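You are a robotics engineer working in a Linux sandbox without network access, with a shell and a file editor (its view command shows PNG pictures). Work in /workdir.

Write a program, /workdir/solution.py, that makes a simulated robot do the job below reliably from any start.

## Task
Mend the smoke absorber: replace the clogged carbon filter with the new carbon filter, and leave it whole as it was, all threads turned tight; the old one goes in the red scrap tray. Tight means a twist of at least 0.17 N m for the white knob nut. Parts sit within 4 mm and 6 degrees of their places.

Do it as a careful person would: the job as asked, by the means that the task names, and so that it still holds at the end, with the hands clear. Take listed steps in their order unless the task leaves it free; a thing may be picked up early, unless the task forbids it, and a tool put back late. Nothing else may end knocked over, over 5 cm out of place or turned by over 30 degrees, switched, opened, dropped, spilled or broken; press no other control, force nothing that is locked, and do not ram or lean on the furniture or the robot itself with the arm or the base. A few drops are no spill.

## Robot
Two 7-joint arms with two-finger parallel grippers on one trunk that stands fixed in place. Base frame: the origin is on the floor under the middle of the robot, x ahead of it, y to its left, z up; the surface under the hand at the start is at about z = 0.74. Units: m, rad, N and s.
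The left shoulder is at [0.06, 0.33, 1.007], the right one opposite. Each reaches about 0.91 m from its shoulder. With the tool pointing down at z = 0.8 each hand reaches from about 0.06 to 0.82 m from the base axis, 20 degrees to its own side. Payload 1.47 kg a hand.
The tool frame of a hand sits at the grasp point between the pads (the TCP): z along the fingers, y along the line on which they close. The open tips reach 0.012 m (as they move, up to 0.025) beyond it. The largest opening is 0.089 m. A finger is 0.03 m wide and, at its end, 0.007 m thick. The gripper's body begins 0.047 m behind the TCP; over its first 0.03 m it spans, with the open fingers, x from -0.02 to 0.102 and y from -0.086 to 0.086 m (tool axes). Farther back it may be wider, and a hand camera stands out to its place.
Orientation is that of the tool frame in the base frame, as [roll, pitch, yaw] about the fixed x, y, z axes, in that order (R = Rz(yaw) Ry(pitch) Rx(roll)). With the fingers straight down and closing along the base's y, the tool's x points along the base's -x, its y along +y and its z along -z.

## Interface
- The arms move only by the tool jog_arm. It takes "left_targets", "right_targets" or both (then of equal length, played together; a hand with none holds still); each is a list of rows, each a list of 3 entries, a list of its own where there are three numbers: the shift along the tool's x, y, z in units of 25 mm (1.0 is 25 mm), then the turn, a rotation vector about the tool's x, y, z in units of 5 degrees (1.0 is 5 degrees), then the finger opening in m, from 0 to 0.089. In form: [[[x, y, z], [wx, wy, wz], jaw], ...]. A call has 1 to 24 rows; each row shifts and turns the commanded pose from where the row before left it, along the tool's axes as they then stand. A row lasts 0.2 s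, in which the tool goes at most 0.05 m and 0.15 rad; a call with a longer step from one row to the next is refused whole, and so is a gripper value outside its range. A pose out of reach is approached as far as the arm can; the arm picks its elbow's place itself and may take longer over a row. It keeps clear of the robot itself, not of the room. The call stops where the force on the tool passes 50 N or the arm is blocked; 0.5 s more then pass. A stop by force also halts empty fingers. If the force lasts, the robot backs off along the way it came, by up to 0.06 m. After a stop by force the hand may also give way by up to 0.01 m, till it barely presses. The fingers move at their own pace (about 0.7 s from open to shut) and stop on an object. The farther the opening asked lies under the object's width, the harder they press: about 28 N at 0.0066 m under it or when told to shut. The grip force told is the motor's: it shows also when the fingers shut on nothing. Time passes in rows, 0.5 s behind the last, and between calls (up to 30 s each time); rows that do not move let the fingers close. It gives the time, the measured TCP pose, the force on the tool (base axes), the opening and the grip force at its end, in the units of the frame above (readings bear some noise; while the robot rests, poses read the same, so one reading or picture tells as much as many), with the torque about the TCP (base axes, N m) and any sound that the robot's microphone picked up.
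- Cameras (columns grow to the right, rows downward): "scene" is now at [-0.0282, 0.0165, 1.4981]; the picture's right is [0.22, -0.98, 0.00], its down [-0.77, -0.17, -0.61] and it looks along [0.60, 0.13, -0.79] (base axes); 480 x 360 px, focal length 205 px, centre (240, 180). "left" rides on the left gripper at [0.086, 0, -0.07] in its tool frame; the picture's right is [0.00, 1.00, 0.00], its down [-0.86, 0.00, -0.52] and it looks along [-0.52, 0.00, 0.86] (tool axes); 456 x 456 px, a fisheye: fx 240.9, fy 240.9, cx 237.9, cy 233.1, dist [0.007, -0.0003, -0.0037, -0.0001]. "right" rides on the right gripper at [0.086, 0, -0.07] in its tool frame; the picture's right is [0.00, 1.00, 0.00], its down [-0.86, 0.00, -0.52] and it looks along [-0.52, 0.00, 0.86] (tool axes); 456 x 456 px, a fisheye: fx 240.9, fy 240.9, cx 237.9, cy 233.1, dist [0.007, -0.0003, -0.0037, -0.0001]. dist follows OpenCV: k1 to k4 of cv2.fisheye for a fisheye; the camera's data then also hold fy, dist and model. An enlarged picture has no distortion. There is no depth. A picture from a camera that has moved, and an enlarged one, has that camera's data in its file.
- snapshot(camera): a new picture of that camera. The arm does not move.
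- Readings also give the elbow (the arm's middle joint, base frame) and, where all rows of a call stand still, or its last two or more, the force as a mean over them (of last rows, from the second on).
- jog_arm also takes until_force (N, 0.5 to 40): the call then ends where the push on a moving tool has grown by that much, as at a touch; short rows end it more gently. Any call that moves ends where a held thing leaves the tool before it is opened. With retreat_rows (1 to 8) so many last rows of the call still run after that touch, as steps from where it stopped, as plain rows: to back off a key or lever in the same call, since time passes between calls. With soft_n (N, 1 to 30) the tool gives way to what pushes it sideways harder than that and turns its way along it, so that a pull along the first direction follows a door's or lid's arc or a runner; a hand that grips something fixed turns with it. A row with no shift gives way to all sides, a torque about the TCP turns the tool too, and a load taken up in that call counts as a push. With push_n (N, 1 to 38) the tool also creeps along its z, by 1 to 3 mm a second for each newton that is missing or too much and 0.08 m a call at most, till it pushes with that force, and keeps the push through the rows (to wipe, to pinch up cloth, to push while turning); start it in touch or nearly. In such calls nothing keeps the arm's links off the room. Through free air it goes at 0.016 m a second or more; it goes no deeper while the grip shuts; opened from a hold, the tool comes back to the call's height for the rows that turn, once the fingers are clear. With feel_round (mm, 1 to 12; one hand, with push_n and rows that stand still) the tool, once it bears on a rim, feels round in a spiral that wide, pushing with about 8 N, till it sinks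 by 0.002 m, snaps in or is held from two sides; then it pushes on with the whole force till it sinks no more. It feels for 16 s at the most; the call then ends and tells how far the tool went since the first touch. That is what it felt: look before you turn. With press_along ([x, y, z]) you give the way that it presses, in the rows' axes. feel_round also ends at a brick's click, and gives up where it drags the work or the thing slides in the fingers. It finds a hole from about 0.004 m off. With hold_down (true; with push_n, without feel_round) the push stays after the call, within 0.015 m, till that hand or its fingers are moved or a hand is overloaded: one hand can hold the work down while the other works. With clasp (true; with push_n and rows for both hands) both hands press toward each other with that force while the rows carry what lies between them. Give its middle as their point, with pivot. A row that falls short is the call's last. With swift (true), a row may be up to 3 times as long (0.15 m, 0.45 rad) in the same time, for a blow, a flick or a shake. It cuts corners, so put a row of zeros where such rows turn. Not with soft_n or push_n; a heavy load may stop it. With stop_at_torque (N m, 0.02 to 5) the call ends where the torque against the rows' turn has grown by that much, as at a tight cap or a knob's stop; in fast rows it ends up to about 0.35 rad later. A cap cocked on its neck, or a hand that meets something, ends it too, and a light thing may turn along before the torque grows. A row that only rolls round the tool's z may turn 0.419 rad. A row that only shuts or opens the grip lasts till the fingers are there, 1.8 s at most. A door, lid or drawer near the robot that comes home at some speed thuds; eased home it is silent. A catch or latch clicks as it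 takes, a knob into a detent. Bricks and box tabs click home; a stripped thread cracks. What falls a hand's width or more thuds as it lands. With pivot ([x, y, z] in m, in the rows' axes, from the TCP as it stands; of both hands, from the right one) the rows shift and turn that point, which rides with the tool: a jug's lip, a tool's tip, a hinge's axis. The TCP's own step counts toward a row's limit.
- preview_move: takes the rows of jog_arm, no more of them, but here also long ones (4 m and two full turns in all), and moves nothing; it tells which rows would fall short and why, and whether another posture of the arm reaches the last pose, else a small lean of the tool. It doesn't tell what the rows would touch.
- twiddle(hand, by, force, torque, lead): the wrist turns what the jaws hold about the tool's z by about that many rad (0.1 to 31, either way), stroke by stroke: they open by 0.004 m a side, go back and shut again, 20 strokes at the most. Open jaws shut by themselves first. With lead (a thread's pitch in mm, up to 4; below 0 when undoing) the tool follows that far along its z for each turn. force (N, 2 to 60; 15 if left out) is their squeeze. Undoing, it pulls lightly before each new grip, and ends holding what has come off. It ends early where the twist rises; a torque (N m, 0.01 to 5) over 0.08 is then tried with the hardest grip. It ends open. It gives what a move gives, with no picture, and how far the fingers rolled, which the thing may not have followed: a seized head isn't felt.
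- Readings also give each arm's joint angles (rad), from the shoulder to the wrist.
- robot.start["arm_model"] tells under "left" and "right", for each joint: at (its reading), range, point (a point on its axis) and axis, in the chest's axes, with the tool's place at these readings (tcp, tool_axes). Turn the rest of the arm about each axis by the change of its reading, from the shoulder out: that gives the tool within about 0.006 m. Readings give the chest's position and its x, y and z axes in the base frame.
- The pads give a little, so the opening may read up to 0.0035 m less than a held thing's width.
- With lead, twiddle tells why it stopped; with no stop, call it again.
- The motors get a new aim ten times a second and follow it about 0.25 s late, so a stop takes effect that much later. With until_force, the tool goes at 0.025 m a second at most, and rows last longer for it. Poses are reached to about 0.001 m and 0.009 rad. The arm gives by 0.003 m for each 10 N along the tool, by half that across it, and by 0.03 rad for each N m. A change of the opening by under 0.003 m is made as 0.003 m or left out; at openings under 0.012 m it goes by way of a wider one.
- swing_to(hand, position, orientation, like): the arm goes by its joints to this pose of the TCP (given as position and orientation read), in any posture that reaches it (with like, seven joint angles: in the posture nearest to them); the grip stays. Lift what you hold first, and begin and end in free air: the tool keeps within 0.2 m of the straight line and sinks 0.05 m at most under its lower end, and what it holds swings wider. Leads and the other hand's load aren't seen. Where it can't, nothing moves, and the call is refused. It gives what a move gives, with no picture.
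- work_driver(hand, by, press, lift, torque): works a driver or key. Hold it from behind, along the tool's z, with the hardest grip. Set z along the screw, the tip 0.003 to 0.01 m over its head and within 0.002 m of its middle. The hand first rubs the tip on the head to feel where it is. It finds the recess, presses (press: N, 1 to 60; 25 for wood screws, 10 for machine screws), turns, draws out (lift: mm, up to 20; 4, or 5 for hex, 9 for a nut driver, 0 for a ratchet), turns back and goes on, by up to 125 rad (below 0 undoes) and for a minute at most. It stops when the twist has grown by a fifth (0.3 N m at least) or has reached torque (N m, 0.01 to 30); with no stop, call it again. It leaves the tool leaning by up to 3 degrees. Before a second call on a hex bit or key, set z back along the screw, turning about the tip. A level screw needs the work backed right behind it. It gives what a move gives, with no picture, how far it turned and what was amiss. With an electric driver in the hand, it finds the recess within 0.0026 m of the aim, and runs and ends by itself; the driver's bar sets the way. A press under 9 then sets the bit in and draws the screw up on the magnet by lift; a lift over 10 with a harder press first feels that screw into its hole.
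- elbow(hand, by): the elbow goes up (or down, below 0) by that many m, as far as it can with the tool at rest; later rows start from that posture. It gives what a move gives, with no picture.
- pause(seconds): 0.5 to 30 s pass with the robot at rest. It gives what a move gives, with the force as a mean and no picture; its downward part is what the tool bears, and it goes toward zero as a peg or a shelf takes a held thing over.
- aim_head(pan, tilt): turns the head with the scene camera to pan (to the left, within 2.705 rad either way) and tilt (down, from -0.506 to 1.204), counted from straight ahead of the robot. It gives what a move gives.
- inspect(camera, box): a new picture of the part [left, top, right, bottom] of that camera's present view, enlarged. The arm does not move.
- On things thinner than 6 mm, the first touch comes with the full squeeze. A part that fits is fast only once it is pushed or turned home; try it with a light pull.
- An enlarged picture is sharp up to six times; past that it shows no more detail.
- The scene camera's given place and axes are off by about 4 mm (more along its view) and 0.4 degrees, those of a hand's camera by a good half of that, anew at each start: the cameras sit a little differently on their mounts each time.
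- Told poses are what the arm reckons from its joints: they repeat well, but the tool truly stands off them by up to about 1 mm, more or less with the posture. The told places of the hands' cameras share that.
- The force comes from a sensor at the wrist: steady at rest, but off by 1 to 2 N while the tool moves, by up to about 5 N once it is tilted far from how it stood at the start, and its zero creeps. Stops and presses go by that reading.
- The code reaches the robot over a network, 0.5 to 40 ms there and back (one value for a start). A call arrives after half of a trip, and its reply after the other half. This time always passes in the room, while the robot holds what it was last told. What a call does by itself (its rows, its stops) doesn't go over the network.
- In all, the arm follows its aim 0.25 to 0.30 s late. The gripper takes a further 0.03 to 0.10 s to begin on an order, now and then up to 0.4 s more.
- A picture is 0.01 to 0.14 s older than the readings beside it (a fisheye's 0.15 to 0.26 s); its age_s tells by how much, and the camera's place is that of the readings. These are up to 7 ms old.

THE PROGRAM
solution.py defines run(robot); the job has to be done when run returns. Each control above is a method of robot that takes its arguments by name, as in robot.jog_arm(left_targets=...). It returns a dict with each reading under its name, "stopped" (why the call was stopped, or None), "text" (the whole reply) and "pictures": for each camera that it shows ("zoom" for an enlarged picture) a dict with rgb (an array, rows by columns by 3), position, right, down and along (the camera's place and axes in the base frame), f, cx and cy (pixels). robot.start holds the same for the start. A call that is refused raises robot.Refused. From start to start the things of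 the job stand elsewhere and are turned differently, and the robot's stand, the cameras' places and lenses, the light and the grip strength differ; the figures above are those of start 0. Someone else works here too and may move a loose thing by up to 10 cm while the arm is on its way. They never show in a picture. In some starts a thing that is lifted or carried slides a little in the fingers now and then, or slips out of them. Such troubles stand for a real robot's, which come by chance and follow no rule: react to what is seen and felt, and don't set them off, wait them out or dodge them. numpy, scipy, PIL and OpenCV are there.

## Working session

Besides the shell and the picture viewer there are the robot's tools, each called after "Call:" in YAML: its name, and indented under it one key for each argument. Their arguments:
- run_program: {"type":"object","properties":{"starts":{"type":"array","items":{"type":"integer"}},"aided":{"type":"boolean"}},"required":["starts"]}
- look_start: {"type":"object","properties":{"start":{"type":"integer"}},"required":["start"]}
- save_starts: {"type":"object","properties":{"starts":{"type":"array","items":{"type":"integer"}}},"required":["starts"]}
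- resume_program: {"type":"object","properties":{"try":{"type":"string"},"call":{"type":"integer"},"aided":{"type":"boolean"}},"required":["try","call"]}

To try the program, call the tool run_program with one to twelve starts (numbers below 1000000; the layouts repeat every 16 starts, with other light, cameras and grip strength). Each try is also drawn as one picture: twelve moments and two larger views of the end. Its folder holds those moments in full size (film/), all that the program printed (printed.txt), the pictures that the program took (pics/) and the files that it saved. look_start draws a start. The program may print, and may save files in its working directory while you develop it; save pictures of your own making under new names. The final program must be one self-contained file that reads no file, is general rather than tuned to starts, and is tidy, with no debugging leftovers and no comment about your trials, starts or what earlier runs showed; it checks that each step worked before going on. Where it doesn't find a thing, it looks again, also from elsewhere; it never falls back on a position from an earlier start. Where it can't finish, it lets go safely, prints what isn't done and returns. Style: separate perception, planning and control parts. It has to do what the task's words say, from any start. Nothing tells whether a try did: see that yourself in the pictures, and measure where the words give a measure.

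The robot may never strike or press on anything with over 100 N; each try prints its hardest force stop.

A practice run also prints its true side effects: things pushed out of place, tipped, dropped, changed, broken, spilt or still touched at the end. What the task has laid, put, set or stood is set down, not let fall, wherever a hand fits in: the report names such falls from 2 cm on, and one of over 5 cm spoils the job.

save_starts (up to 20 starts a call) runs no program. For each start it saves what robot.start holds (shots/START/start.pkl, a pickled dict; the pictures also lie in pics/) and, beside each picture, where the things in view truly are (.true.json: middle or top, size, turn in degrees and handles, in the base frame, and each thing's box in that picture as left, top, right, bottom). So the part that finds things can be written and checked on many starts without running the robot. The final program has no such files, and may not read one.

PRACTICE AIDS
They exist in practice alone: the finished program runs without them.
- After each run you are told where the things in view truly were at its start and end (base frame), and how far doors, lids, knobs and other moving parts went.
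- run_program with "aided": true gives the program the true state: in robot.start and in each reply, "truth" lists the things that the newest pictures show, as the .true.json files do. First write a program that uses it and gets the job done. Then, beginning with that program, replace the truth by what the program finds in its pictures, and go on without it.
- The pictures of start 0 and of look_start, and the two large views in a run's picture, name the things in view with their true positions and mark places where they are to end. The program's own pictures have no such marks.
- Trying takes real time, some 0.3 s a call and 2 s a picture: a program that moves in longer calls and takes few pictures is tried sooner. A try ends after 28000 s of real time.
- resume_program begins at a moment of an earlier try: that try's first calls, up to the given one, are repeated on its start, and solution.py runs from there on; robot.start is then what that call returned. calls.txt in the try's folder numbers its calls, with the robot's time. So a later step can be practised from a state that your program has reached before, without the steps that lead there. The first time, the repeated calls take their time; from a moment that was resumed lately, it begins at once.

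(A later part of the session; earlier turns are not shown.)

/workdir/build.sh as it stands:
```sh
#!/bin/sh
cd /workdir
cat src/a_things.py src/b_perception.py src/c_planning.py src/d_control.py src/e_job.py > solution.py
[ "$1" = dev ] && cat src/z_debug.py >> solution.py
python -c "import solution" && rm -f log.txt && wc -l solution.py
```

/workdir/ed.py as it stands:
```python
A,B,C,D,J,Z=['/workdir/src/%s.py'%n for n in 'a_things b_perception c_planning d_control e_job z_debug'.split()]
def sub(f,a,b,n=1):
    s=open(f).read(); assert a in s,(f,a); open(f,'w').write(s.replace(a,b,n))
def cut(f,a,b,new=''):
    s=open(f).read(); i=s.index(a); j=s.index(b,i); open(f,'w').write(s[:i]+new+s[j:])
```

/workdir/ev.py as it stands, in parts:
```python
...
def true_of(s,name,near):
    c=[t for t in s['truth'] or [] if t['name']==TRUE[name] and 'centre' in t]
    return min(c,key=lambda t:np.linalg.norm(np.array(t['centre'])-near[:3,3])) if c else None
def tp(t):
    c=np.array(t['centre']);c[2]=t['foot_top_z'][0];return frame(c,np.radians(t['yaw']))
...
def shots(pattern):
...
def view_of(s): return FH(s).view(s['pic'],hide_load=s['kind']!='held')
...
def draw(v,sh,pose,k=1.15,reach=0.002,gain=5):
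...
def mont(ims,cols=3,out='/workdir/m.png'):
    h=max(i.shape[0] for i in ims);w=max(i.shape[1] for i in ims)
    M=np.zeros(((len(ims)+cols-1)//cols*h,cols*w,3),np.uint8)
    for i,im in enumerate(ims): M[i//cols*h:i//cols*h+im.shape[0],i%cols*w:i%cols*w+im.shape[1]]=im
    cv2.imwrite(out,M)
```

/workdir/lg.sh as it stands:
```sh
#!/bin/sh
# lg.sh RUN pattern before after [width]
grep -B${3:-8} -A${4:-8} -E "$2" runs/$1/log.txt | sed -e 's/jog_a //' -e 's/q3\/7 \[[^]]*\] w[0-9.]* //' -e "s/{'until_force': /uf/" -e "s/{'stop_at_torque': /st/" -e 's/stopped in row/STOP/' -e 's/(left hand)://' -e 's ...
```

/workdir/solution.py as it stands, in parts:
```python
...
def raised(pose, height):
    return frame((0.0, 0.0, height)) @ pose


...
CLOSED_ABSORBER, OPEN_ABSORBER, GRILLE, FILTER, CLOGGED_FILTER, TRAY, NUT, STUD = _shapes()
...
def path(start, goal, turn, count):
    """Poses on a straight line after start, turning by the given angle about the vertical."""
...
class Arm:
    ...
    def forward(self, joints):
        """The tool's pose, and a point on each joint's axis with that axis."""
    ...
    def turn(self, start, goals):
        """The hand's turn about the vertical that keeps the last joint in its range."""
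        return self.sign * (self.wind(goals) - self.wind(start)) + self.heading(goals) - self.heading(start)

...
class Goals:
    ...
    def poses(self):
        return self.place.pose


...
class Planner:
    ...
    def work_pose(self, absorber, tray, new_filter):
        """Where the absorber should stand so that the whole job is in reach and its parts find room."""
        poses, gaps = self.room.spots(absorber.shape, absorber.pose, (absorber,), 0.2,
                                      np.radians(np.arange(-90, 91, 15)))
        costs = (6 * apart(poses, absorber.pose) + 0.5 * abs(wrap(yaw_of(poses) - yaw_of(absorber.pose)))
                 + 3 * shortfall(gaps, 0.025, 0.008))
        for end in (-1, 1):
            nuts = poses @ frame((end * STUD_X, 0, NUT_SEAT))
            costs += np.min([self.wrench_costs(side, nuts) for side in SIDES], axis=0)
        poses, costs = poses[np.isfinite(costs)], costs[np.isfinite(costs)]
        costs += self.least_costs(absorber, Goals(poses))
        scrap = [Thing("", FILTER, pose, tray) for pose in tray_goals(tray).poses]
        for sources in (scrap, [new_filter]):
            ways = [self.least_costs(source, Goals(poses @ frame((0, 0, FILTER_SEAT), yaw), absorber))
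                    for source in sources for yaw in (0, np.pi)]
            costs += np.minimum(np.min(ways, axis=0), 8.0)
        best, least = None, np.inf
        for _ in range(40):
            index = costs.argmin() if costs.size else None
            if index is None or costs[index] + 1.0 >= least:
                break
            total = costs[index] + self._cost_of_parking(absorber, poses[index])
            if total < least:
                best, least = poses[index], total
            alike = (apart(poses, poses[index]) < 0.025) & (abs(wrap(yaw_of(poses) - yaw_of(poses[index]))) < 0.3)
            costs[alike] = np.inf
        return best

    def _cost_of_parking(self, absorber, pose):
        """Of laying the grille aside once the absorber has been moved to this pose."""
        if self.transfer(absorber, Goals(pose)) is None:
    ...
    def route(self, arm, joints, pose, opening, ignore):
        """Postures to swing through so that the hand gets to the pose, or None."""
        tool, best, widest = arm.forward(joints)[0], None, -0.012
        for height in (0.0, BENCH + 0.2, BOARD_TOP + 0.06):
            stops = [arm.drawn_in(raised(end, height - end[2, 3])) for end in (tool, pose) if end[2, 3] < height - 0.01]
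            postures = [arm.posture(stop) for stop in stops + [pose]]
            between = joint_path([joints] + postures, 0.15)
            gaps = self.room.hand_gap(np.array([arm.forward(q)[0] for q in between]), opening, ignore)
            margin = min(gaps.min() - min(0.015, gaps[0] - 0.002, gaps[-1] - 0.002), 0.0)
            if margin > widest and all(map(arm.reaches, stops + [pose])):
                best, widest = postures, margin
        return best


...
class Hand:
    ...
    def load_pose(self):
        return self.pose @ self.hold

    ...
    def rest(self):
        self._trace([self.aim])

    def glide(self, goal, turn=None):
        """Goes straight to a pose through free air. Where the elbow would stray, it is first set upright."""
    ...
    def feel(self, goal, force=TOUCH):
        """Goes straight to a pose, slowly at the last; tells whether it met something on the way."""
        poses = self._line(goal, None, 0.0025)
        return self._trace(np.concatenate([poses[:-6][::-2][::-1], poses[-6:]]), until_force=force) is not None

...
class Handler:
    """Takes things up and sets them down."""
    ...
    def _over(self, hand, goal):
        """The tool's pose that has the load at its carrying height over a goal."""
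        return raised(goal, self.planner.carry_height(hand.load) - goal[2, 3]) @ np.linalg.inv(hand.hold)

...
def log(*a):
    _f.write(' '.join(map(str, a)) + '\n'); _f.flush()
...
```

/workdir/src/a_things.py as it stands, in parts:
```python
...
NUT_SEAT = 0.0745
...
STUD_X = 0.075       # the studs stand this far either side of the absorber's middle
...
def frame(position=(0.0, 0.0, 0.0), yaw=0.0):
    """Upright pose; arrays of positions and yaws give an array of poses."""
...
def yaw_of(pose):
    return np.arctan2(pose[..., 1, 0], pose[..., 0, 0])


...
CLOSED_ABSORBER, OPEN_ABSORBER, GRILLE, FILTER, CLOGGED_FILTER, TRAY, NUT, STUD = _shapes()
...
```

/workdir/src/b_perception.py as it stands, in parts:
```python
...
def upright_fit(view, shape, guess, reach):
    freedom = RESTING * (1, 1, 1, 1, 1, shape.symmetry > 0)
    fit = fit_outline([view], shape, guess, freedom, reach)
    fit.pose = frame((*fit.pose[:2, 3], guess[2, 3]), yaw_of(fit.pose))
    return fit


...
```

```bash
cd /workdir; cat > e3.py <<'E'
from ed import *
sub(C,'arm.forward(joints)[0], None, -0.012','arm.forward(joints)[0], None, -np.inf')
cut(C,'            margin = min(gaps.min()','        return best\n\n\ndef joint_path','''            gap, least = min(gaps.min(), 0.015), min(0.005, gaps[0], gaps[-1]) - 0.002
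            if gap > max(least, widest + 0.002) and all(map(arm.reaches, stops + [pose])):
                best, widest = postures, gap
''')
E
python e3.py; cat > src/x_inj.py <<'E'

# ---- injected drops (development only) ----
INJ = dict(rng=None, n=0)
SALT, P_NUT, P_PLATE = 1, 0.6, 0.3
def _want(hand):
    if INJ['rng'] is None:
        INJ['rng'] = np.random.default_rng(zlib.crc32(hand.rig.robot.start['pictures']['scene']['rgb'].tobytes()) + SALT)
    t = hand.load
    key = (t.name, D['job'].kit.new_filter.holder is None)
    if t.shape is CLOSED_ABSORBER or key in INJ: return None
    INJ[key] = True
    r = INJ['rng']
    return (r.random() < 0.5, r.random()) if r.random() < (P_NUT if t.shape is NUT else P_PLATE) else None
def _drop(hand):
    log('INJECT drop', hand.load.name, hand.load_pose[:3, 3] * 1e3)
    hand.jaw = hand.gap + 0.007; hand.rest()
_lift, _carry0 = Handler.lift, Handler._carry
def lift(self, hand):
    w = _want(hand)
    if w and w[0]:
        hand.feel(raised(hand.aim, 0.015 + 0.06 * w[1]), 7.0); _drop(hand)
    INJ['carry'] = w and w[1]
    return _lift(self, hand)
def carry(self, hand, goal):
    part = INJ.pop('carry', None)
    if part:
        over = self._over(hand, goal); poses = path(hand.aim, over, hand.arm.turn(hand.aim, over), 20)
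        hand.glide(poses[int(part * 19)], hand.arm.turn(hand.aim, poses[int(part * 19)])); _drop(hand)
    return _carry0(self, hand, goal)
Handler.lift, Handler._carry = lift, carry
E
./build.sh dev && cat src/x_inj.py >> solution.py; cat lv.sh summ.py
```

```text
2049 solution.py
#!/bin/sh
# lv.sh RUN [tail lines]
f=runs/$1/log.txt
tail -n ${2:-30} $f | sed -e 's/jog_a //' -e 's/q3\/7 //' -e "s/{'until_force': /uf/" -e "s/{'stop_at_torque': /st/" -e 's/stopped in row/STOP/' -e 's/(left hand)://' -e 's/(right hand)://' -e 's/  */ /g' | cut -c1-${3:-165}
import json,pickle,numpy as np
from PIL import Image
for s in range(16):
    st=pickle.load(open(f'shots/{s}/start.pkl','rb'))
    T={}
    for c in ['scene','left','right']:
        for t in json.load(open(f'shots/{s}/pics/000_{c}.true.json'))['things']:
            T[(t['name'],tuple(t.get('centre',t.get('top'))))]=t
    print('---',s,st['left_position'],st['left_orientation'],st['right_position'],st['right_orientation'],st['head pan, tilt'], st['chest position'])
    for k,t in T.items(): print('   ',t['name'],k[1],t['size'],t['yaw'],t.get('foot_top_z'),t.get('handles',''))
st=pickle.load(open(f'shots/0/start.pkl','rb'))
for k,v in st.items():
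    if k!='pictures': print(k,':',v)
for c in ['scene','left','right']:
    ims=[Image.open(f'shots/{s}/pics/000_{c}.png') for s in range(16)]
    w,h=ims[0].size
    M=Image.new('RGB',(4*w,4*h))
    for i,im in enumerate(ims): M.paste(im,((i%4)*w,(i//4)*h))
    M.save(f'm_{c}.png')
```

Call:
run_program:
  starts: [0,3,8]
  aided: true

```text
start 0: the program ran to its end; ended at 832 s after 501 calls; force stops 0; side effects: none; picture: runs/016_start0/film.png
truly, at the start (base frame, m): smoke absorber middle [0.645, 0.165, 0.783], turned 59.0 degrees; new carbon filter middle [0.441, -0.012, 0.754], turned 164.0 degrees; absorber grille middle [0.645, 0.165, 0.822], turned 59.0 degrees; white knob nut middle [0.606, 0.101, 0.822], turned 59.0 degrees; white knob nut middle [0.684, 0.229, 0.822], turned 59.0 degrees; clogged carbon filter middle [0.645, 0.165, 0.792], turned 59.0 degrees; red scrap tray top [0.427, 0.171, 0.744], turned -5.0 degrees; leaflet middle [0.515, 0.44, 0.873], turned -6.0 degrees; scrap tray middle [0.427, 0.171, 0.754], turned -5.0 degrees
truly, at the end (base frame, m): smoke absorber middle [0.641, 0.164, 0.783], turned 59.0 degrees; new carbon filter middle [0.642, 0.164, 0.792], turned -121.0 degrees; absorber grille middle [0.641, 0.164, 0.822], turned 59.0 degrees; white knob nut middle [0.603, 0.099, 0.822], turned -130.0 degrees; white knob nut middle [0.68, 0.228, 0.822], turned -16.0 degrees; clogged carbon filter middle [0.427, 0.171, 0.758], turned 84.0 degrees; red scrap tray top [0.427, 0.171, 0.744], turned -5.0 degrees; leaflet middle [0.515, 0.44, 0.873], turned -6.0 degrees; scrap tray middle [0.427, 0.171, 0.754], turned -5.0 degrees
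truly, parts that move: brown kit box inner wall turns from 90 (shut) to 0 (open) degrees: 0 at the start, 0 to 0 on the way, 0 at the end; brown kit box left front ear turns from 90 (shut) to 0 (open) degrees: -0 at the start, -0 to -0 on the way, -0 at the end; brown kit box wall top turns from 90 (shut) to 0 (open) degrees: -0 at the start, -0 to -0 on the way, -0 at the end; brown kit box front wall turns from 90 (shut) to 0 (open) degrees: -0 at the start, -0 to -0 on the way, -0 at the end; brown kit box right front ear turns from 90 (shut) to 0 (open) degrees: -0 at the start, -0 to -0 on the way, -0 at the end
The smoke absorber is mended.

start 3: the program ran to its end; ended at 343 s after 200 calls; force stops 0; side effects: none; picture: runs/016_start3/film.png
truly, at the start (base frame, m): smoke absorber middle [0.671, 0.12, 0.783], turned 0.0 degrees; new carbon filter middle [0.454, -0.064, 0.754], turned 132.0 degrees; absorber grille middle [0.671, 0.12, 0.822], turned 0.0 degrees; white knob nut middle [0.596, 0.12, 0.822], turned 0.0 degrees; white knob nut middle [0.746, 0.12, 0.822], turned 0.0 degrees; clogged carbon filter middle [0.671, 0.12, 0.792], turned 0.0 degrees; red scrap tray top [0.679, -0.088, 0.744], turned 109.0 degrees; leaflet middle [0.683, 0.325, 0.873], turned 5.0 degrees
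truly, at the end (base frame, m): smoke absorber middle [0.601, 0.101, 0.783], turned 1.0 degrees; new carbon filter middle [0.454, -0.064, 0.754], turned 132.0 degrees; absorber grille middle [0.601, 0.101, 0.822], turned 1.0 degrees; white knob nut middle [0.437, 0.099, 0.747], turned -90.0 degrees; white knob nut middle [0.775, 0.111, 0.747], turned -1.0 degrees; clogged carbon filter middle [0.601, 0.101, 0.792], turned 1.0 degrees; red scrap tray top [0.679, -0.088, 0.744], turned 109.0 degrees; leaflet middle [0.683, 0.325, 0.873], turned 5.0 degrees; scrap tray middle [0.679, -0.088, 0.754], turned 109.0 degrees; pulse tester middle [1.035, 0.04, 0.75], turned 80.0 degrees; servo motor middle [1.034, -0.077, 0.75], turned 12.0 degrees; brown kit box inner wall middle [1.123, -0.01, 0.741], turned to 0.0 degrees (shut 90.0, open 0.0)
truly, parts that move: brown kit box inner wall turns from 90 (shut) to 0 (open) degrees: 0 at the start, 0 to 0 on the way, 0 at the end; brown kit box wall top turns from 90 (shut) to 0 (open) degrees: -0 at the start, -0 to -0 on the way, -0 at the end; brown kit box left front ear turns from 90 (shut) to 0 (open) degrees: -0 at the start, -0 to -0 on the way, -0 at the end; brown kit box front wall turns from 90 (shut) to 0 (open) degrees: -0 at the start, -0 to -0 on the way, -0 at the end
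Stopped, since there is no way to move the second nut. Not done: take the second nut off; lay the grille aside; put the clogged filter in the tray; fit the new filter; fit the grille; screw the first nut tight; screw the second nut tight; put the absorber back; take the hands away.

start 8: the program ran to its end; ended at 1117 s after 656 calls; force stops 0; side effects: none; picture: runs/016_start8/film.png
truly, at the start (base frame, m): smoke absorber middle [0.702, -0.13, 0.783], turned -68.0 degrees; new carbon filter middle [0.579, 0.229, 0.754], turned -83.0 degrees; absorber grille middle [0.702, -0.13, 0.822], turned -68.0 degrees; white knob nut middle [0.675, -0.06, 0.822], turned -68.0 degrees; white knob nut middle [0.73, -0.199, 0.822], turned -68.0 degrees; clogged carbon filter middle [0.702, -0.13, 0.792], turned -68.0 degrees; red scrap tray top [0.781, 0.124, 0.744], turned -150.0 degrees
truly, at the end (base frame, m): smoke absorber middle [0.703, -0.13, 0.783], turned -68.0 degrees; new carbon filter middle [0.703, -0.13, 0.792], turned -68.0 degrees; absorber grille middle [0.703, -0.129, 0.822], turned -68.0 degrees; white knob nut middle [0.675, -0.06, 0.822], turned -67.0 degrees; white knob nut middle [0.731, -0.199, 0.822], turned -108.0 degrees; clogged carbon filter middle [0.782, 0.124, 0.758], turned -60.0 degrees; red scrap tray top [0.781, 0.124, 0.744], turned -150.0 degrees
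truly, parts that move: brown kit box inner wall turns from 90 (shut) to 0 (open) degrees: 0 at the start, 0 to 0 on the way, 0 at the end; brown kit box right front ear turns from 90 (shut) to 0 (open) degrees: -0 at the start, -0 to -0 on the way, -0 at the end; brown kit box wall top turns from 90 (shut) to 0 (open) degrees: -0 at the start, -0 to -0 on the way, -0 at the end; brown kit box front wall turns from 90 (shut) to 0 (open) degrees: -0 at the start, -0 to -0 on the way, -0 at the end; brown kit box left front ear turns from 90 (shut) to 0 (open) degrees: -0 at the start, -0 to -0 on the way, -0 at the end; brown kit box right side turns from 90 (shut) to 0 (open) degrees: 0 at the start, 0 to 0 on the way, 0 at the end
The smoke absorber is mended.
```

```bash
cd /workdir; for r in 016_start0 016_start3 016_start8; do echo == $r; grep -E 'INJECT|TROUBLE|EXAMINED|EVENT|fallen |_LAY|END|LOWERED False' runs/$r/log.txt | cut -c1-170; done
```

```text
== 016_start0
INJECT drop first nut [605.48 100.87 890.7 ]
TROUBLE in lift_off the first nut slipped out of the fingers
    fallen NUT True sup/n [  0.82 164.  ]
EXAMINED left first nut True err[-0.15  0.45] dz0.6 yaw14 tilt0 mytilt3 [604.65  99.97 822.  ]
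INJECT drop first nut [565.43 -19.25 758.8 ]
TROUBLE in lift_off the first nut slipped out of the fingers
    fallen NUT True sup/n [  0.87 172.  ]
EXAMINED left first nut True err[-0.12  0.28] dz0.4 yaw-21 tilt0 mytilt1 [564.62 -16.74 747.5 ]
LOWERED False over3.6 first nut (0.001,)
LOWERED False over2.8 first nut (0.001,)
LOWERED False over2.9 first nut (0.001,)
LOWERED False over3.1 first nut (0.001,)
TROUBLE in start_thread the first nut does not take its thread
INJECT drop second nut [743.28 267.25 766.9 ]
TROUBLE in lift_off the second nut slipped out of the fingers
    fallen NUT True sup/n [  0.89 176.  ]
EXAMINED left second nut True err[0.35 0.29] dz0.6 yaw78 tilt0 mytilt1 [731.52 274.86 747.5 ]
END real 1286
== 016_start3
INJECT drop second nut [571.49 -81.6  840.7 ]
TROUBLE in line_up the second nut slipped out of the fingers
    fallen NUT True sup/n [  0.83 166.  ]
EXAMINED left second nut True err[-0.12  0.46] dz0.5 yaw-21 tilt0 mytilt1 [545.36 -89.01 747.5 ]
    fallen NUT True sup/n [  0.87 174.  ]
EXAMINED left second nut True err[-0.14  0.22] dz-0.0 yaw-21 tilt0 mytilt0 [545.12 -88.46 747.04]
_LAY_DOWN left
    fallen NUT True sup/n [  0.89 177.  ]
EXAMINED left second nut True err[0.17 0.17] dz0.4 yaw-1 tilt0 mytilt0 [775.24 110.96 747.5 ]
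TROUBLE in _pick there is no way to move the second nut
TROUBLE in _pick there is no way to move the second nut
TROUBLE in _pick there is no way to move the second nut
TROUBLE in _pick there is no way to move the second nut
TROUBLE in _pick there is no way to move the second nut
TROUBLE in _pick there is no way to move the second nut
TROUBLE in _pick there is no way to move the second nut
END real 556
== 016_start8
INJECT drop first nut [588.14  48.36 839.7 ]
TROUBLE in line_up the first nut slipped out of the fingers
    fallen NUT True sup/n [  0.85 216.  ]
EXAMINED left first nut True err[ 0.13 -0.35] dz-14.0 yaw-25 tilt180 mytilt180 [611.03  51.98 747.5 ]
    fallen NUT True sup/n [  0.85 216.  ]
EXAMINED left first nut True err[ 0.21 -0.38] dz-14.4 yaw-24 tilt180 mytilt179 [611.87  51.35 746.52]
_LAY_DOWN left
    fallen NUT True sup/n [  0.9 178. ]
EXAMINED left first nut True err[-0.01 -0.16] dz0.5 yaw44 tilt0 mytilt0 [582.13 107.15 747.5 ]
INJECT drop second nut [ 648.19 -139.3   882.4 ]
TROUBLE in lift_off the second nut slipped out of the fingers
    fallen NUT True sup/n [  0.81 206.  ]
EXAMINED right second nut True err[ 0.56 -0.06] dz-14.5 yaw-11 tilt180 mytilt180 [ 632.46 -108.44  822.  ]
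    fallen NUT True sup/n [  0.82 208.  ]
EXAMINED right second nut True err[0.43 0.01] dz-14.6 yaw-11 tilt180 mytilt179 [ 632.44 -107.94  822.02]
_LAY_DOWN right
TROUBLE in lower the second nut slipped out of the fingers
    fallen NUT True sup/n [  0.9 179. ]
EXAMINED right second nut True err[0.66 0.09] dz-0.5 yaw71 tilt0 mytilt0 [ 623.69 -321.71  747.5 ]
INJECT drop grille [620.85 -72.92 864.4 ]
TROUBLE in lift_off the grille slipped out of the fingers
    fallen GRILLE True sup/n [  0.94 291.  ]
EXAMINED right grille True err[0.66 0.19] dz-0.1 yaw0 tilt0 mytilt0 [620.96 -70.74 816.75]
    fallen GRILLE True sup/n [  0.95 291.  ]
EXAMINED right grille True err[0.88 0.17] dz-0.1 yaw0 tilt0 mytilt0 [620.28 -71.19 812.35]
TROUBLE in line_up the second nut has slid in the fingers
TROUBLE in start_thread the second nut does not take its thread
END real 1655
```

View /workdir/runs/016_start3/film.png

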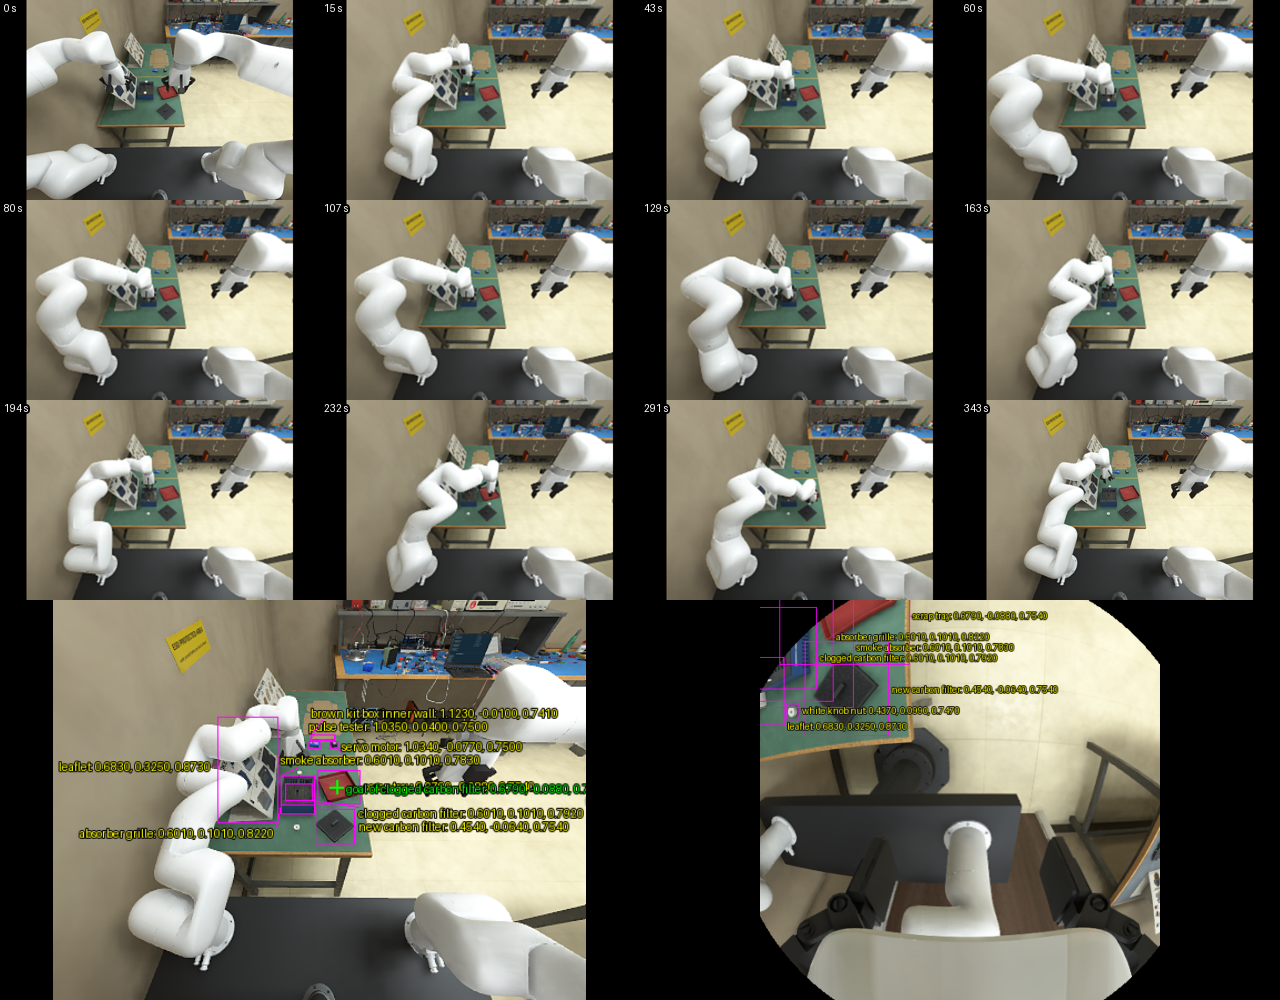

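```bash
cd /workdir; ./lg.sh 016_start0 'does not take its thread' 42 2 210; echo; ./lg.sh 016_start8 'TROUBLE in lower' 22 2 210; echo;  ./lg.sh 016_start8 'does not take its thread' 22 2 210
```

```text
 288 466.8 l n1 p[606.2 98.4 867.1] F[ 0.1 0. -0.4] T0.0 gap24.8 HELD err[0.75 0.58] dz-0.6 yaw-21 tilt2 rel[-0.88 -0.36 20.1 ] 
CHECK_HOLD left
 289 467.5 l n1 p[606.1 98.4 867.1] F[ 0.1 0. -0.4] T0.0 gap24.8 HELD err[ 0.85 -0.42] dz-0.6 yaw-21 tilt2 rel[-0.07 -0.95 20.1 ] 
 picture 44 left
HOLD err[ 0.44 -0.08] dz-0.9 yaw-21 tilt2 slid0.6
 291 470.5 l n11 p[607.3 98.4 867.6] F[ 0. -0.2 -0.4] T0.0 gap24.8 HELD err[ 0.15 -0.06] dz-0.4 yaw-20 tilt2 rel[-0.06 -0.46 19.6 ] 
MEASURE_STUD left
 292 471.2 l n1 p[607.2 98.6 867.7] F[ 0.2 -0.3 -0.6] T-0.01 gap24.8 HELD err[ 0.23 -0.27] dz-0.5 yaw-20 tilt2 rel[-0.28 -0.54 19.7 ] 
 picture 45 left
 fit STUD sup0.61 n19 d[ 0.46 0.14 -0. ][ 0. 0. -0.] 
LOWER left
 294 472.1 l n1 p[606.9 99.5 867.5] F[ 0.3 0.4 -0.3] T-0.01 gap24.8 HELD err[ 0.53 -0.17] dz-0.3 yaw-20 tilt2 rel[-0.4 -0.24 19.5 ] 
 295 473.7 l n10uf3.0} p[607.3 99.5 852.7] F[0.1 0.2 0.5] T-0.02 gap24.4 HELD err[ 1.1 -0.17] dz0.5 yaw-20 tilt0 rel[-0.78 0.19 18.7 ] STOP 6 the force on the tool changed by as much as was asked; the commanded
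 296 475.1 l n7uf9.0} p[607.7 99. 852.3] F[ 0.4 0.2 -0.1] T-0.01 gap24.4 HELD err[0.67 0.33] dz-0.1 yaw-20 tilt0 rel[-0.12 0.19 19.3 ] STOP 4 the force on the tool changed by as much as was asked; the commanded
LOWERED False over3.6 first nut (0.001,)
 297 475.8 l n1 p[606.4 99.2 853.8] F[-0.1 0.2 -0.4] T-0.01 gap24.4 HELD err[1.03 0.13] dz0.4 yaw-20 tilt0 rel[-0.51 0.33 18.8 ] 
LOWER left
 298 476.6 l n1 p[607.6 99.1 853.7] F[ 0.3 0.2 -0.4] T-0.01 gap24.4 HELD err[0.83 0.23] dz0.5 yaw-20 tilt0 rel[-0.3 0.25 19.7 ] 
 299 477.3 l n1 p[608.8 98.2 855.8] F[-0.1 0.1 -0.2] T-0.01 gap24.4 HELD err[ 0.8 -0.04] dz0.4 yaw-20 tilt1 rel[-0.47 0.05 18.8 ] 
 300 478.5 l n7uf3.0} p[609.4 98.6 851.5] F[-0.2 0.2 0.1] T0.0 gap24.4 HELD err[ 1.23 -0.47] dz0.7 yaw-20 tilt1 rel[-1.08 0.08 19.49] STOP 3 the force on the tool changed by as much as was asked; the commanded 
 301 479.9 l n6uf9.0} p[608.9 98.8 851.5] F[-0.4 0.2 0.7] T0.0 gap24.4 HELD err[ 0.59 -0.42] dz0.7 yaw-20 tilt0 rel[-0.63 -0.36 19.5 ] STOP 4 the force on the tool changed by as much as was asked; the commanded
LOWERED False over2.8 first nut (0.001,)
 302 480.6 l n1 p[608.8 99. 855. ] F[-0.1 0.4 -0.3] T0.0 gap24.4 HELD err[ 0.69 -0.75] dz0.2 yaw-20 tilt0 rel[-0.94 -0.5 19. ] 
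LOWER left
 303 481.4 l n1 p[607.4 100.2 854. ] F[ 0.2 -0.1 -0.5] T0.0 gap24.4 HELD err[1.12 0.02] dz0.2 yaw-20 tilt0 rel[-0.64 0.33 19. ] 
 304 482.5 l n7uf3.0} p[608.3 100.2 851.6] F[ 0. 0.2 -0.1] T0.0 gap24.4 HELD err[1.22 0.02] dz0.6 yaw-20 tilt0 rel[-0.71 0.4 18.6 ] STOP 3 the force on the tool changed by as much as was asked; the commanded po
 305 483.9 l n6uf9.0} p[608.3 99.8 851.6] F[ 0.4 -0.1 0. ] T-0.01 gap24.4 HELD err[ 1.15 -0.56] dz0.6 yaw-20 tilt0 rel[-1.1 -0.03 18.6 ] STOP 4 the force on the tool changed by as much as was asked; the command
LOWERED False over2.9 first nut (0.001,)
 306 484.6 l n1 p[607.8 99.8 854.8] F[ 0. -0.1 -0.7] T0.0 gap24.4 HELD err[0.66 0.42] dz0.4 yaw-20 tilt0 rel[-0.04 0.25 18.8 ] 
LOWER left
 307 485.4 l n1 p[605.7 101.2 854.4] F[-0.2 0.3 -0.4] T-0.01 gap24.4 HELD err[0.75 0.04] dz0.8 yaw-20 tilt0 rel[-0.39 0.06 19.4 ] 
 308 486.5 l n7uf3.0} p[606.1 100.7 851.8] F[0.1 0. 0.2] T0.0 gap24.4 HELD err[ 0.35 -0.46] dz0.4 yaw-20 tilt0 rel[-0.5 -0.57 18.8 ] STOP 3 the force on the tool changed by as much as was asked; the commanded p
 309 487.9 l n7uf9.0} p[606.4 100.6 851.8] F[0.1 0.1 0.8] T0.0 gap24.4 HELD err[ 1. -0.36] dz0.4 yaw-20 tilt0 rel[-0.85 -0.01 18.8 ] STOP 4 the force on the tool changed by as much as was asked; the commanded p
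LOWERED False over3.1 first nut (0.001,)
 310 488.6 l n1 p[606.2 100.8 854.9] F[ 0.1 0.2 -0.6] T-0.01 gap24.4 HELD err[ 1.2 -0.56] dz0.3 yaw-20 tilt0 rel[-1.13 0. 18.9 ] 
LOWER left
 311 489.4 l n1 p[604.6 99. 854.9] F[ 0.1 0.5 -0.8] T0.0 gap24.4 HELD err[0.8 0.24] dz0.3 yaw-20 tilt0 rel[-0.26 0.23 18.9 ] 
 312 490.4 l n7uf3.0} p[603.8 98.8 847.8] F[-0.5 0.3 -5.6] T-0.18 gap24.4 HELD err[ 0.67 -0.55] dz0.4 yaw-20 tilt0 rel[-0.77 -0.38 18.8 ] STOP 3 the force on the tool changed by as much as was asked; the comman
LOWERED True over-0.9 first nut (0.001,)
 313 491.7 l n1 p[605.2 98.4 851.4] F[ 0. 0.2 -0.3] T0.0 gap24.4 HELD err[ 0.28 -0.14] dz0.8 yaw-20 tilt0 rel[-0.21 -0.41 19.4 ] 
 314 495.1 l n14st0.2} p[603.9 98.8 849.6] F[ 0.2 -0.1 -0.1] T-0.02 gap24.4 HELD err[0.16 0.84] dz0.6 yaw-20 tilt0 rel[-0.11 0.3 18.6 ] 
 315 496.3 l n3 p[604.2 99.1 856.8] F[ 0.2 -0.1 -0.4] T-0.01 gap24.4 HELD err[0.86 0.54] dz0.4 yaw-20 tilt0 rel[-0.8 -0.02 18.8 ] 
TROUBLE in start_thread the first nut does not take its thread
 316 497.2 l n1 p[604.2 99. 856.8] F[ 0. 0.1 -0.1] T-0.01 gap24.4 HELD err[0.86 0.64] dz0.4 yaw-20 tilt0 rel[-0.8 0.08 18.8 ] 
 317 498.8 l n5uf7.0} p[603.8 99.3 867.3] F[-0.2 0. -0.9] T-0.01 gap24.4 HELD err[0.26 0.36] dz0.9 yaw-20 tilt0 rel[-0.19 -0.18 19.3 ] 

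 picture 35 right
 239 412.9 swing r n0 dq0.02 p[ 631.9 -106.8 920.3] F[-0.1 -0.6 0.2] T0.0 gap50.4 
 240 416.0 swing r n0 dq0.01 p[ 632.4 -107.9 920.7] F[ 0. -0.5 0.1] T0.01 gap50.4 
 241 416.7 r n1 p[ 632.5 -108.1 920.7] F[ 0. -0.6 0.1] T0.01 gap50.4 
 picture 36 right
 fallen NUT True sup/n [ 0.82 208. ]
EXAMINED right second nut True err[0.43 0.01] dz-14.6 yaw-11 tilt180 mytilt179 [ 632.44 -107.94 822.02]
 243 418.6 swing r n0 dq0.02 p[ 633. -107.2 877.1] F[-0.3 -0.5 0.3] T0.0 gap50.4 
REACH right second nut
 244 419.5 r n1 p[ 632.7 -107.6 877.3] F[-0.1 -0.6 0.1] T0.01 gap35.6 
 245 420.3 r n1 p[ 632.4 -107.6 872.1] F[-0.1 -0.4 0.1] T0.01 gap35.3 
 246 421.4 r n3uf3.0} p[ 632.8 -107.5 865.9] F[-0.1 -0.4 0.4] T0.01 gap35.3 
 247 423.8 r n9uf3.0} p[ 632.5 -108.1 841.1] F[-0.3 -0.3 0.2] T0.01 gap35.3 
 248 424.7 r n1 p[ 633.9 -107.2 842.2] F[2.9 1.3 0.1] T-0.05 gap24.9 
LIFT_OFF right
 249 427.9 r n13uf7.0} p[ 633. -108. 890.2] F[ 0. -0.6 -0.2] T0.01 gap24.9 HELD err[-0. 0.03] dz-14.8 yaw-11 tilt180 rel[ 0. 0.03 19.2 ] 
_LAY_DOWN right
 250 431.2 swing r n0 dq0.00 p[ 608.1 -230.5 874.3] F[-0.1 -0.9 0.1] T0.05 gap24.9 HELD err[ 0.54 -0.04] dz-21.8 yaw-12 tilt147 rel[ 0.33 0.57 18.65] 
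 251 434.4 swing r n0 dq0.01 p[ 576.2 -271.6 871.3] F[ 0.2 -0.5 0.2] T0.03 gap24.9 HELD err[0.85 0.54] dz-22.7 yaw-11 tilt125 rel[ 0.51 -0.97 18.77] 
LOWER right
 252 435.1 r n1 p[ 576.5 -271.5 871.6] F[ 0.3 -0.5 0.3] T0.03 gap24.9 HELD err[0.55 0.43] dz-23.0 yaw-11 tilt125 rel[ 0.2 -0.68 18.82] 
 253 436.7 r n24uf3.0} p[ 576.9 -271.6 845.2] F[ 0.2 -0.4 0.8] T0.02 gap0.0 HELD err[ 36.15 -39.46] dz-98.6 yaw56 tilt0 rel[-41.25 2.39 112.67] STOP 6 the held thing left the tool; the commanded pose is now the
TROUBLE in lower the second nut slipped out of the fingers
 254 437.7 r n2 p[ 576.3 -271.5 874.5] F[ 0.3 -0.6 0.2] T0.02 gap0.0 
_FIND_NEAR second nut

 picture 82 right
 search CLOSED_ABSORBER r0.07 [0.83 0.34 0.34] d[0. 0.]
 fit CLOSED_ABSORBER sup0.80 n28 d[ 0.23 -0.03 -0.05][-0. 0. 0.01] 
SIGHT right smoke absorber True err[ 0.9 -0.68] dz0.0 yaw-1 tilt0 mytilt0
 540 918.5 r n1 p[ 645.1 -139. 867.4] F[-0.1 -0.7 0. ] T0.03 gap24.4 HELD err[0.8 0.07] dz0.1 yaw74 tilt1 rel[ 0.22 -0.77 19.4 ] 
CHECK_HOLD right
 541 919.2 r n1 p[ 645.1 -139. 867.3] F[-0.1 -0.7 -0.2] T0.03 gap24.4 HELD err[0.8 0.07] dz0.2 yaw74 tilt1 rel[ 0.22 -0.77 19.3 ] 
 picture 83 right
HOLD err[ 0.01 -0.14] dz-0.2 yaw74 tilt1 slid0.9
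 543 922.1 r n11 p[ 646.3 -138. 867.4] F[ 0.4 -0.2 0. ] T0.02 gap24.1 HELD err[-0.14 0.73] dz3.7 yaw75 tilt1 rel[ 0.31 -0.1 16.4 ] 
MEASURE_STUD right
 544 922.8 r n1 p[ 646.4 -138.3 867.2] F[-0.1 -0.5 0.2] T0.03 gap24.1 HELD err[-0.24 1.03] dz2.9 yaw75 tilt1 rel[ 0.45 0.19 16.2 ] 
 picture 84 right
 fit STUD sup1.00 n30 d[ 1.26 -0.49 0. ][-0. 0. -0.] 
LOWER right
 546 923.6 r n1 p[ 645.3 -139.8 867.1] F[-0.1 -0.5 0.1] T0.03 gap24.1 HELD err[-0.18 1.54] dz3.0 yaw75 tilt1 rel[ 0.44 0.7 16.1 ] 
 547 924.4 r n1 p[ 647.3 -141. 867.5] F[ 0. -0.5 -0.2] T0.03 gap24.1 HELD err[-0.34 1.56] dz2.6 yaw75 tilt2 rel[ 0.58 0.73 16.51] 
 548 926.3 r n10uf3.0} p[ 647.3 -140.8 847.7] F[ 0.2 -1.1 -0.3] T0.04 gap24.1 HELD err[-0.34 1.38] dz2.4 yaw75 tilt2 rel[ 0.56 0.55 16.7 ] STOP 7 the force on the tool changed by as much as was asked; the comma
LOWERED True over-0.9 second nut (0.001,)
 549 927.1 r n1 p[ 647.3 -140.8 847.8] F[ 0. -0.7 -0.2] T0.03 gap24.1 HELD err[-0.34 1.38] dz3.3 yaw75 tilt2 rel[ 0.55 0.56 15.8 ] 
 550 930.4 r n14st0.2} p[ 647.2 -140.9 846.5] F[ 1. -2.1 -0.5] T0.03 gap24.1 HELD err[-0.72 0.22] dz2.6 yaw75 tilt2 rel[ 0.41 -0.12 16.5 ] 
 551 931.6 r n3 p[ 647.3 -140.8 850.3] F[-0.1 -0.5 0. ] T0.03 gap24.1 HELD err[-0.82 0.12] dz2.8 yaw75 tilt2 rel[ 0.55 -0.13 16.29] 
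TROUBLE in start_thread the second nut does not take its thread
 552 932.5 r n1 p[ 647.3 -140.8 850.2] F[-0.1 -0.4 0. ] T0.03 gap24.1 HELD err[-0.82 1.12] dz2.9 yaw75 tilt2 rel[-0.14 0.6 16.21] 
 553 934.5 r n7uf7.0} p[ 647.1 -141.1 867.7] F[-0.1 -0.7 -0.4] T0.02 gap24.1 HELD err[-0.63 0.38] dz3.4 yaw75 tilt2 rel[ 0.22 -0.06 15.7 ] 
```

```bash
cd /workdir; grep -c 'does not take its thread' runs/01[23]_*/log.txt | grep -v ':0'; grep -c 'LOWERED False' runs/01[23]_*/log.txt | grep -v ':0'; cat > t8.py <<'E'
from ev import *
E=[];ims=[]
for s in shots(sys.argv[1]):
    if s['kind']!='stud': continue
    A=s['things']['smoke absorber']; t=true_of(s,'smoke absorber',A); T=tp(t)
    if np.cos(yaw_of(T)-yaw_of(A))<0: T=T@frame(yaw=np.pi)
    x=STUD_X*(1 if s['name']=='second nut' else -1)
    g=A@frame((x,0,NUT_SEAT)); tr=T@frame((x,0,NUT_SEAT)); v=view_of(s)
    f=upright_fit(v,STUD,g,0.003)
    H=s['tool']@s['hold']; tn=true_of(s,s['name'],H); en=(H[:2,3]-np.array(tn['centre'][:2]))*1e3
    e=(f.pose-tr)[:2,3]*1e3; e0=(g-tr)[:2,3]*1e3
    print(s['id'],'guess',e0,'fit',e,'nut',en,'rel',e-en,'sup %.2f'%f.support,f.count); E.append([np.linalg.norm(e0-en),np.linalg.norm(e-en)])
    if np.linalg.norm(e-en)>1.6: ims.append(draw(v,STUD,f.pose,k=1,reach=.001,gain=1))
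print(np.sqrt((np.array(E)**2).mean(0)))
mont(ims[:6])
E
python t8.py '01[236]*'
```

```text
runs/013_start14/log.txt:1
012_start1:40 guess [0.89 1.72] fit [-0.3   1.09] nut [ 1.04 -1.13] rel [-1.34  2.21] sup 0.61 19
012_start1:43 guess [1.34 1.26] fit [-0.26  1.7 ] nut [ 0.44 -1.6 ] rel [-0.7  3.3] sup 0.39 12
012_start1:51 guess [1.1 1.7] fit [-0.53  0.86] nut [0.18 0.6 ] rel [-0.7   0.26] sup 0.65 20
012_start1:57 guess [-0.1   0.55] fit [ 0.48 -0.27] nut [-0.89  0.25] rel [ 1.37 -0.52] sup 0.68 15
012_start2:39 guess [0.19 0.73] fit [-0.61  1.  ] nut [-0.09  0.47] rel [-0.52  0.53] sup 0.71 22
012_start2:45 guess [ 0.46 -0.21] fit [-0.17  0.37] nut [ 0.33 -0.34] rel [-0.5   0.71] sup 0.73 22
012_start3:45 guess [ 0.65 -0.7 ] fit [-0.21  0.01] nut [ 0.13 -0.09] rel [-0.34  0.11] sup 0.69 22
012_start3:51 guess [-1.46  1.25] fit [-1.03  1.12] nut [-0.18 -0.12] rel [-0.85  1.24] sup 0.83 25
013_start0:30 guess [ 0.14 -0.22] fit [-0.6  -0.19] nut [-0.49  0.21] rel [-0.11 -0.39] sup 0.63 19
013_start0:36 guess [-0.72 -0.42] fit [-1.34 -0.21] nut [-0.   -1.16] rel [-1.34  0.95] sup 0.90 27
013_start10:37 guess [0.14 0.7 ] fit [-0.98  0.3 ] nut [-0.   -0.54] rel [-0.98  0.84] sup 0.67 20
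013_start10:43 guess [1.08 2.27] fit [0.46 0.64] nut [0.62 1.08] rel [-0.16 -0.44] sup 0.81 25
013_start11:32 guess [-0.54 -1.93] fit [-1.47 -1.27] nut [-0.54 -1.85] rel [-0.93  0.58] sup 0.73 22
013_start11:38 guess [-1.31 -0.86] fit [-1.41 -1.29] nut [-0.21 -1.76] rel [-1.19  0.46] sup 0.70 21
013_start13:37 guess [ 0.19 -0.98] fit [-0.8   0.37] nut [ 0.33 -0.31] rel [-1.14  0.68] sup 0.70 21
013_start13:43 guess [-0.55 -0.15] fit [-3.26  0.61] nut [ 0.15 -0.7 ] rel [-3.41  1.31] sup 0.87 27
013_start14:45 guess [1.24 0.44] fit [-0.18  0.53] nut [-1.    0.25] rel [0.82 0.28] sup 0.73 22
013_start14:51 guess [ 0.97 -0.68] fit [-0.21 -0.18] nut [ 0.64 -0.08] rel [-0.85 -0.09] sup 0.97 29
013_start4:38 guess [ 1.25 -0.29] fit [-0.48 -0.56] nut [ 0.23 -0.9 ] rel [-0.71  0.35] sup 0.61 19
013_start4:44 guess [-0.71  0.3 ] fit [-1.04  0.25] nut [-0.93 -0.35] rel [-0.11  0.61] sup 0.93 28
013_start6:35 guess [-1.96  0.27] fit [-1.14  0.16] nut [-0.01 -1.16] rel [-1.12  1.32] sup 0.60 18
013_start6:41 guess [-2.25 -0.58] fit [-1.06 -0.39] nut [-0.19 -0.37] rel [-0.87 -0.03] sup 0.93 28
013_start7:38 guess [-0.05  1.32] fit [-0.29  0.95] nut [-0.51  0.41] rel [0.22 0.54] sup 0.59 19
013_start7:44 guess [ 0.17 -0.11] fit [-0.02 -0.11] nut [0.02 0.43] rel [-0.04 -0.54] sup 0.87 27
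013_start9:35 guess [ 0.11 -0.06] fit [-0.87  0.84] nut [0.24 0.77] rel [-1.11  0.07] sup 0.70 21
013_start9:41 guess [-0.32 -0.49] fit [-0.82  0.65] nut [-0.34  0.37] rel [-0.48  0.28] sup 0.87 27
016_start0:45 guess [-1.16  0.1 ] fit [-1.04  0.57] nut [-0.23  0.26] rel [-0.82  0.31] sup 0.61 19
016_start0:51 guess [-0.43  1.59] fit [-1.07  0.59] nut [0.53 0.26] rel [-1.59  0.34] sup 0.60 18
016_start0:64 guess [-2.01  0.87] fit [-1.45  0.33] nut [ 0.18 -0.03] rel [-1.64  0.36] sup 0.90 27
016_start8:73 guess [-0.62  0.68] fit [-0.13  0.77] nut [0.09 0.72] rel [-0.22  0.05] sup 0.97 30
016_start8:84 guess [-0.04  1.  ] fit [-0.05 -0.35] nut [ 0.21 -1.07] rel [-0.26  0.72] sup 1.00 30
016_start8:90 guess [-1.37  0.2 ] fit [-0.95 -0.53] nut [ 1.11 -0.36] rel [-2.06 -0.16] sup 1.00 30
[1.51 1.44]
```

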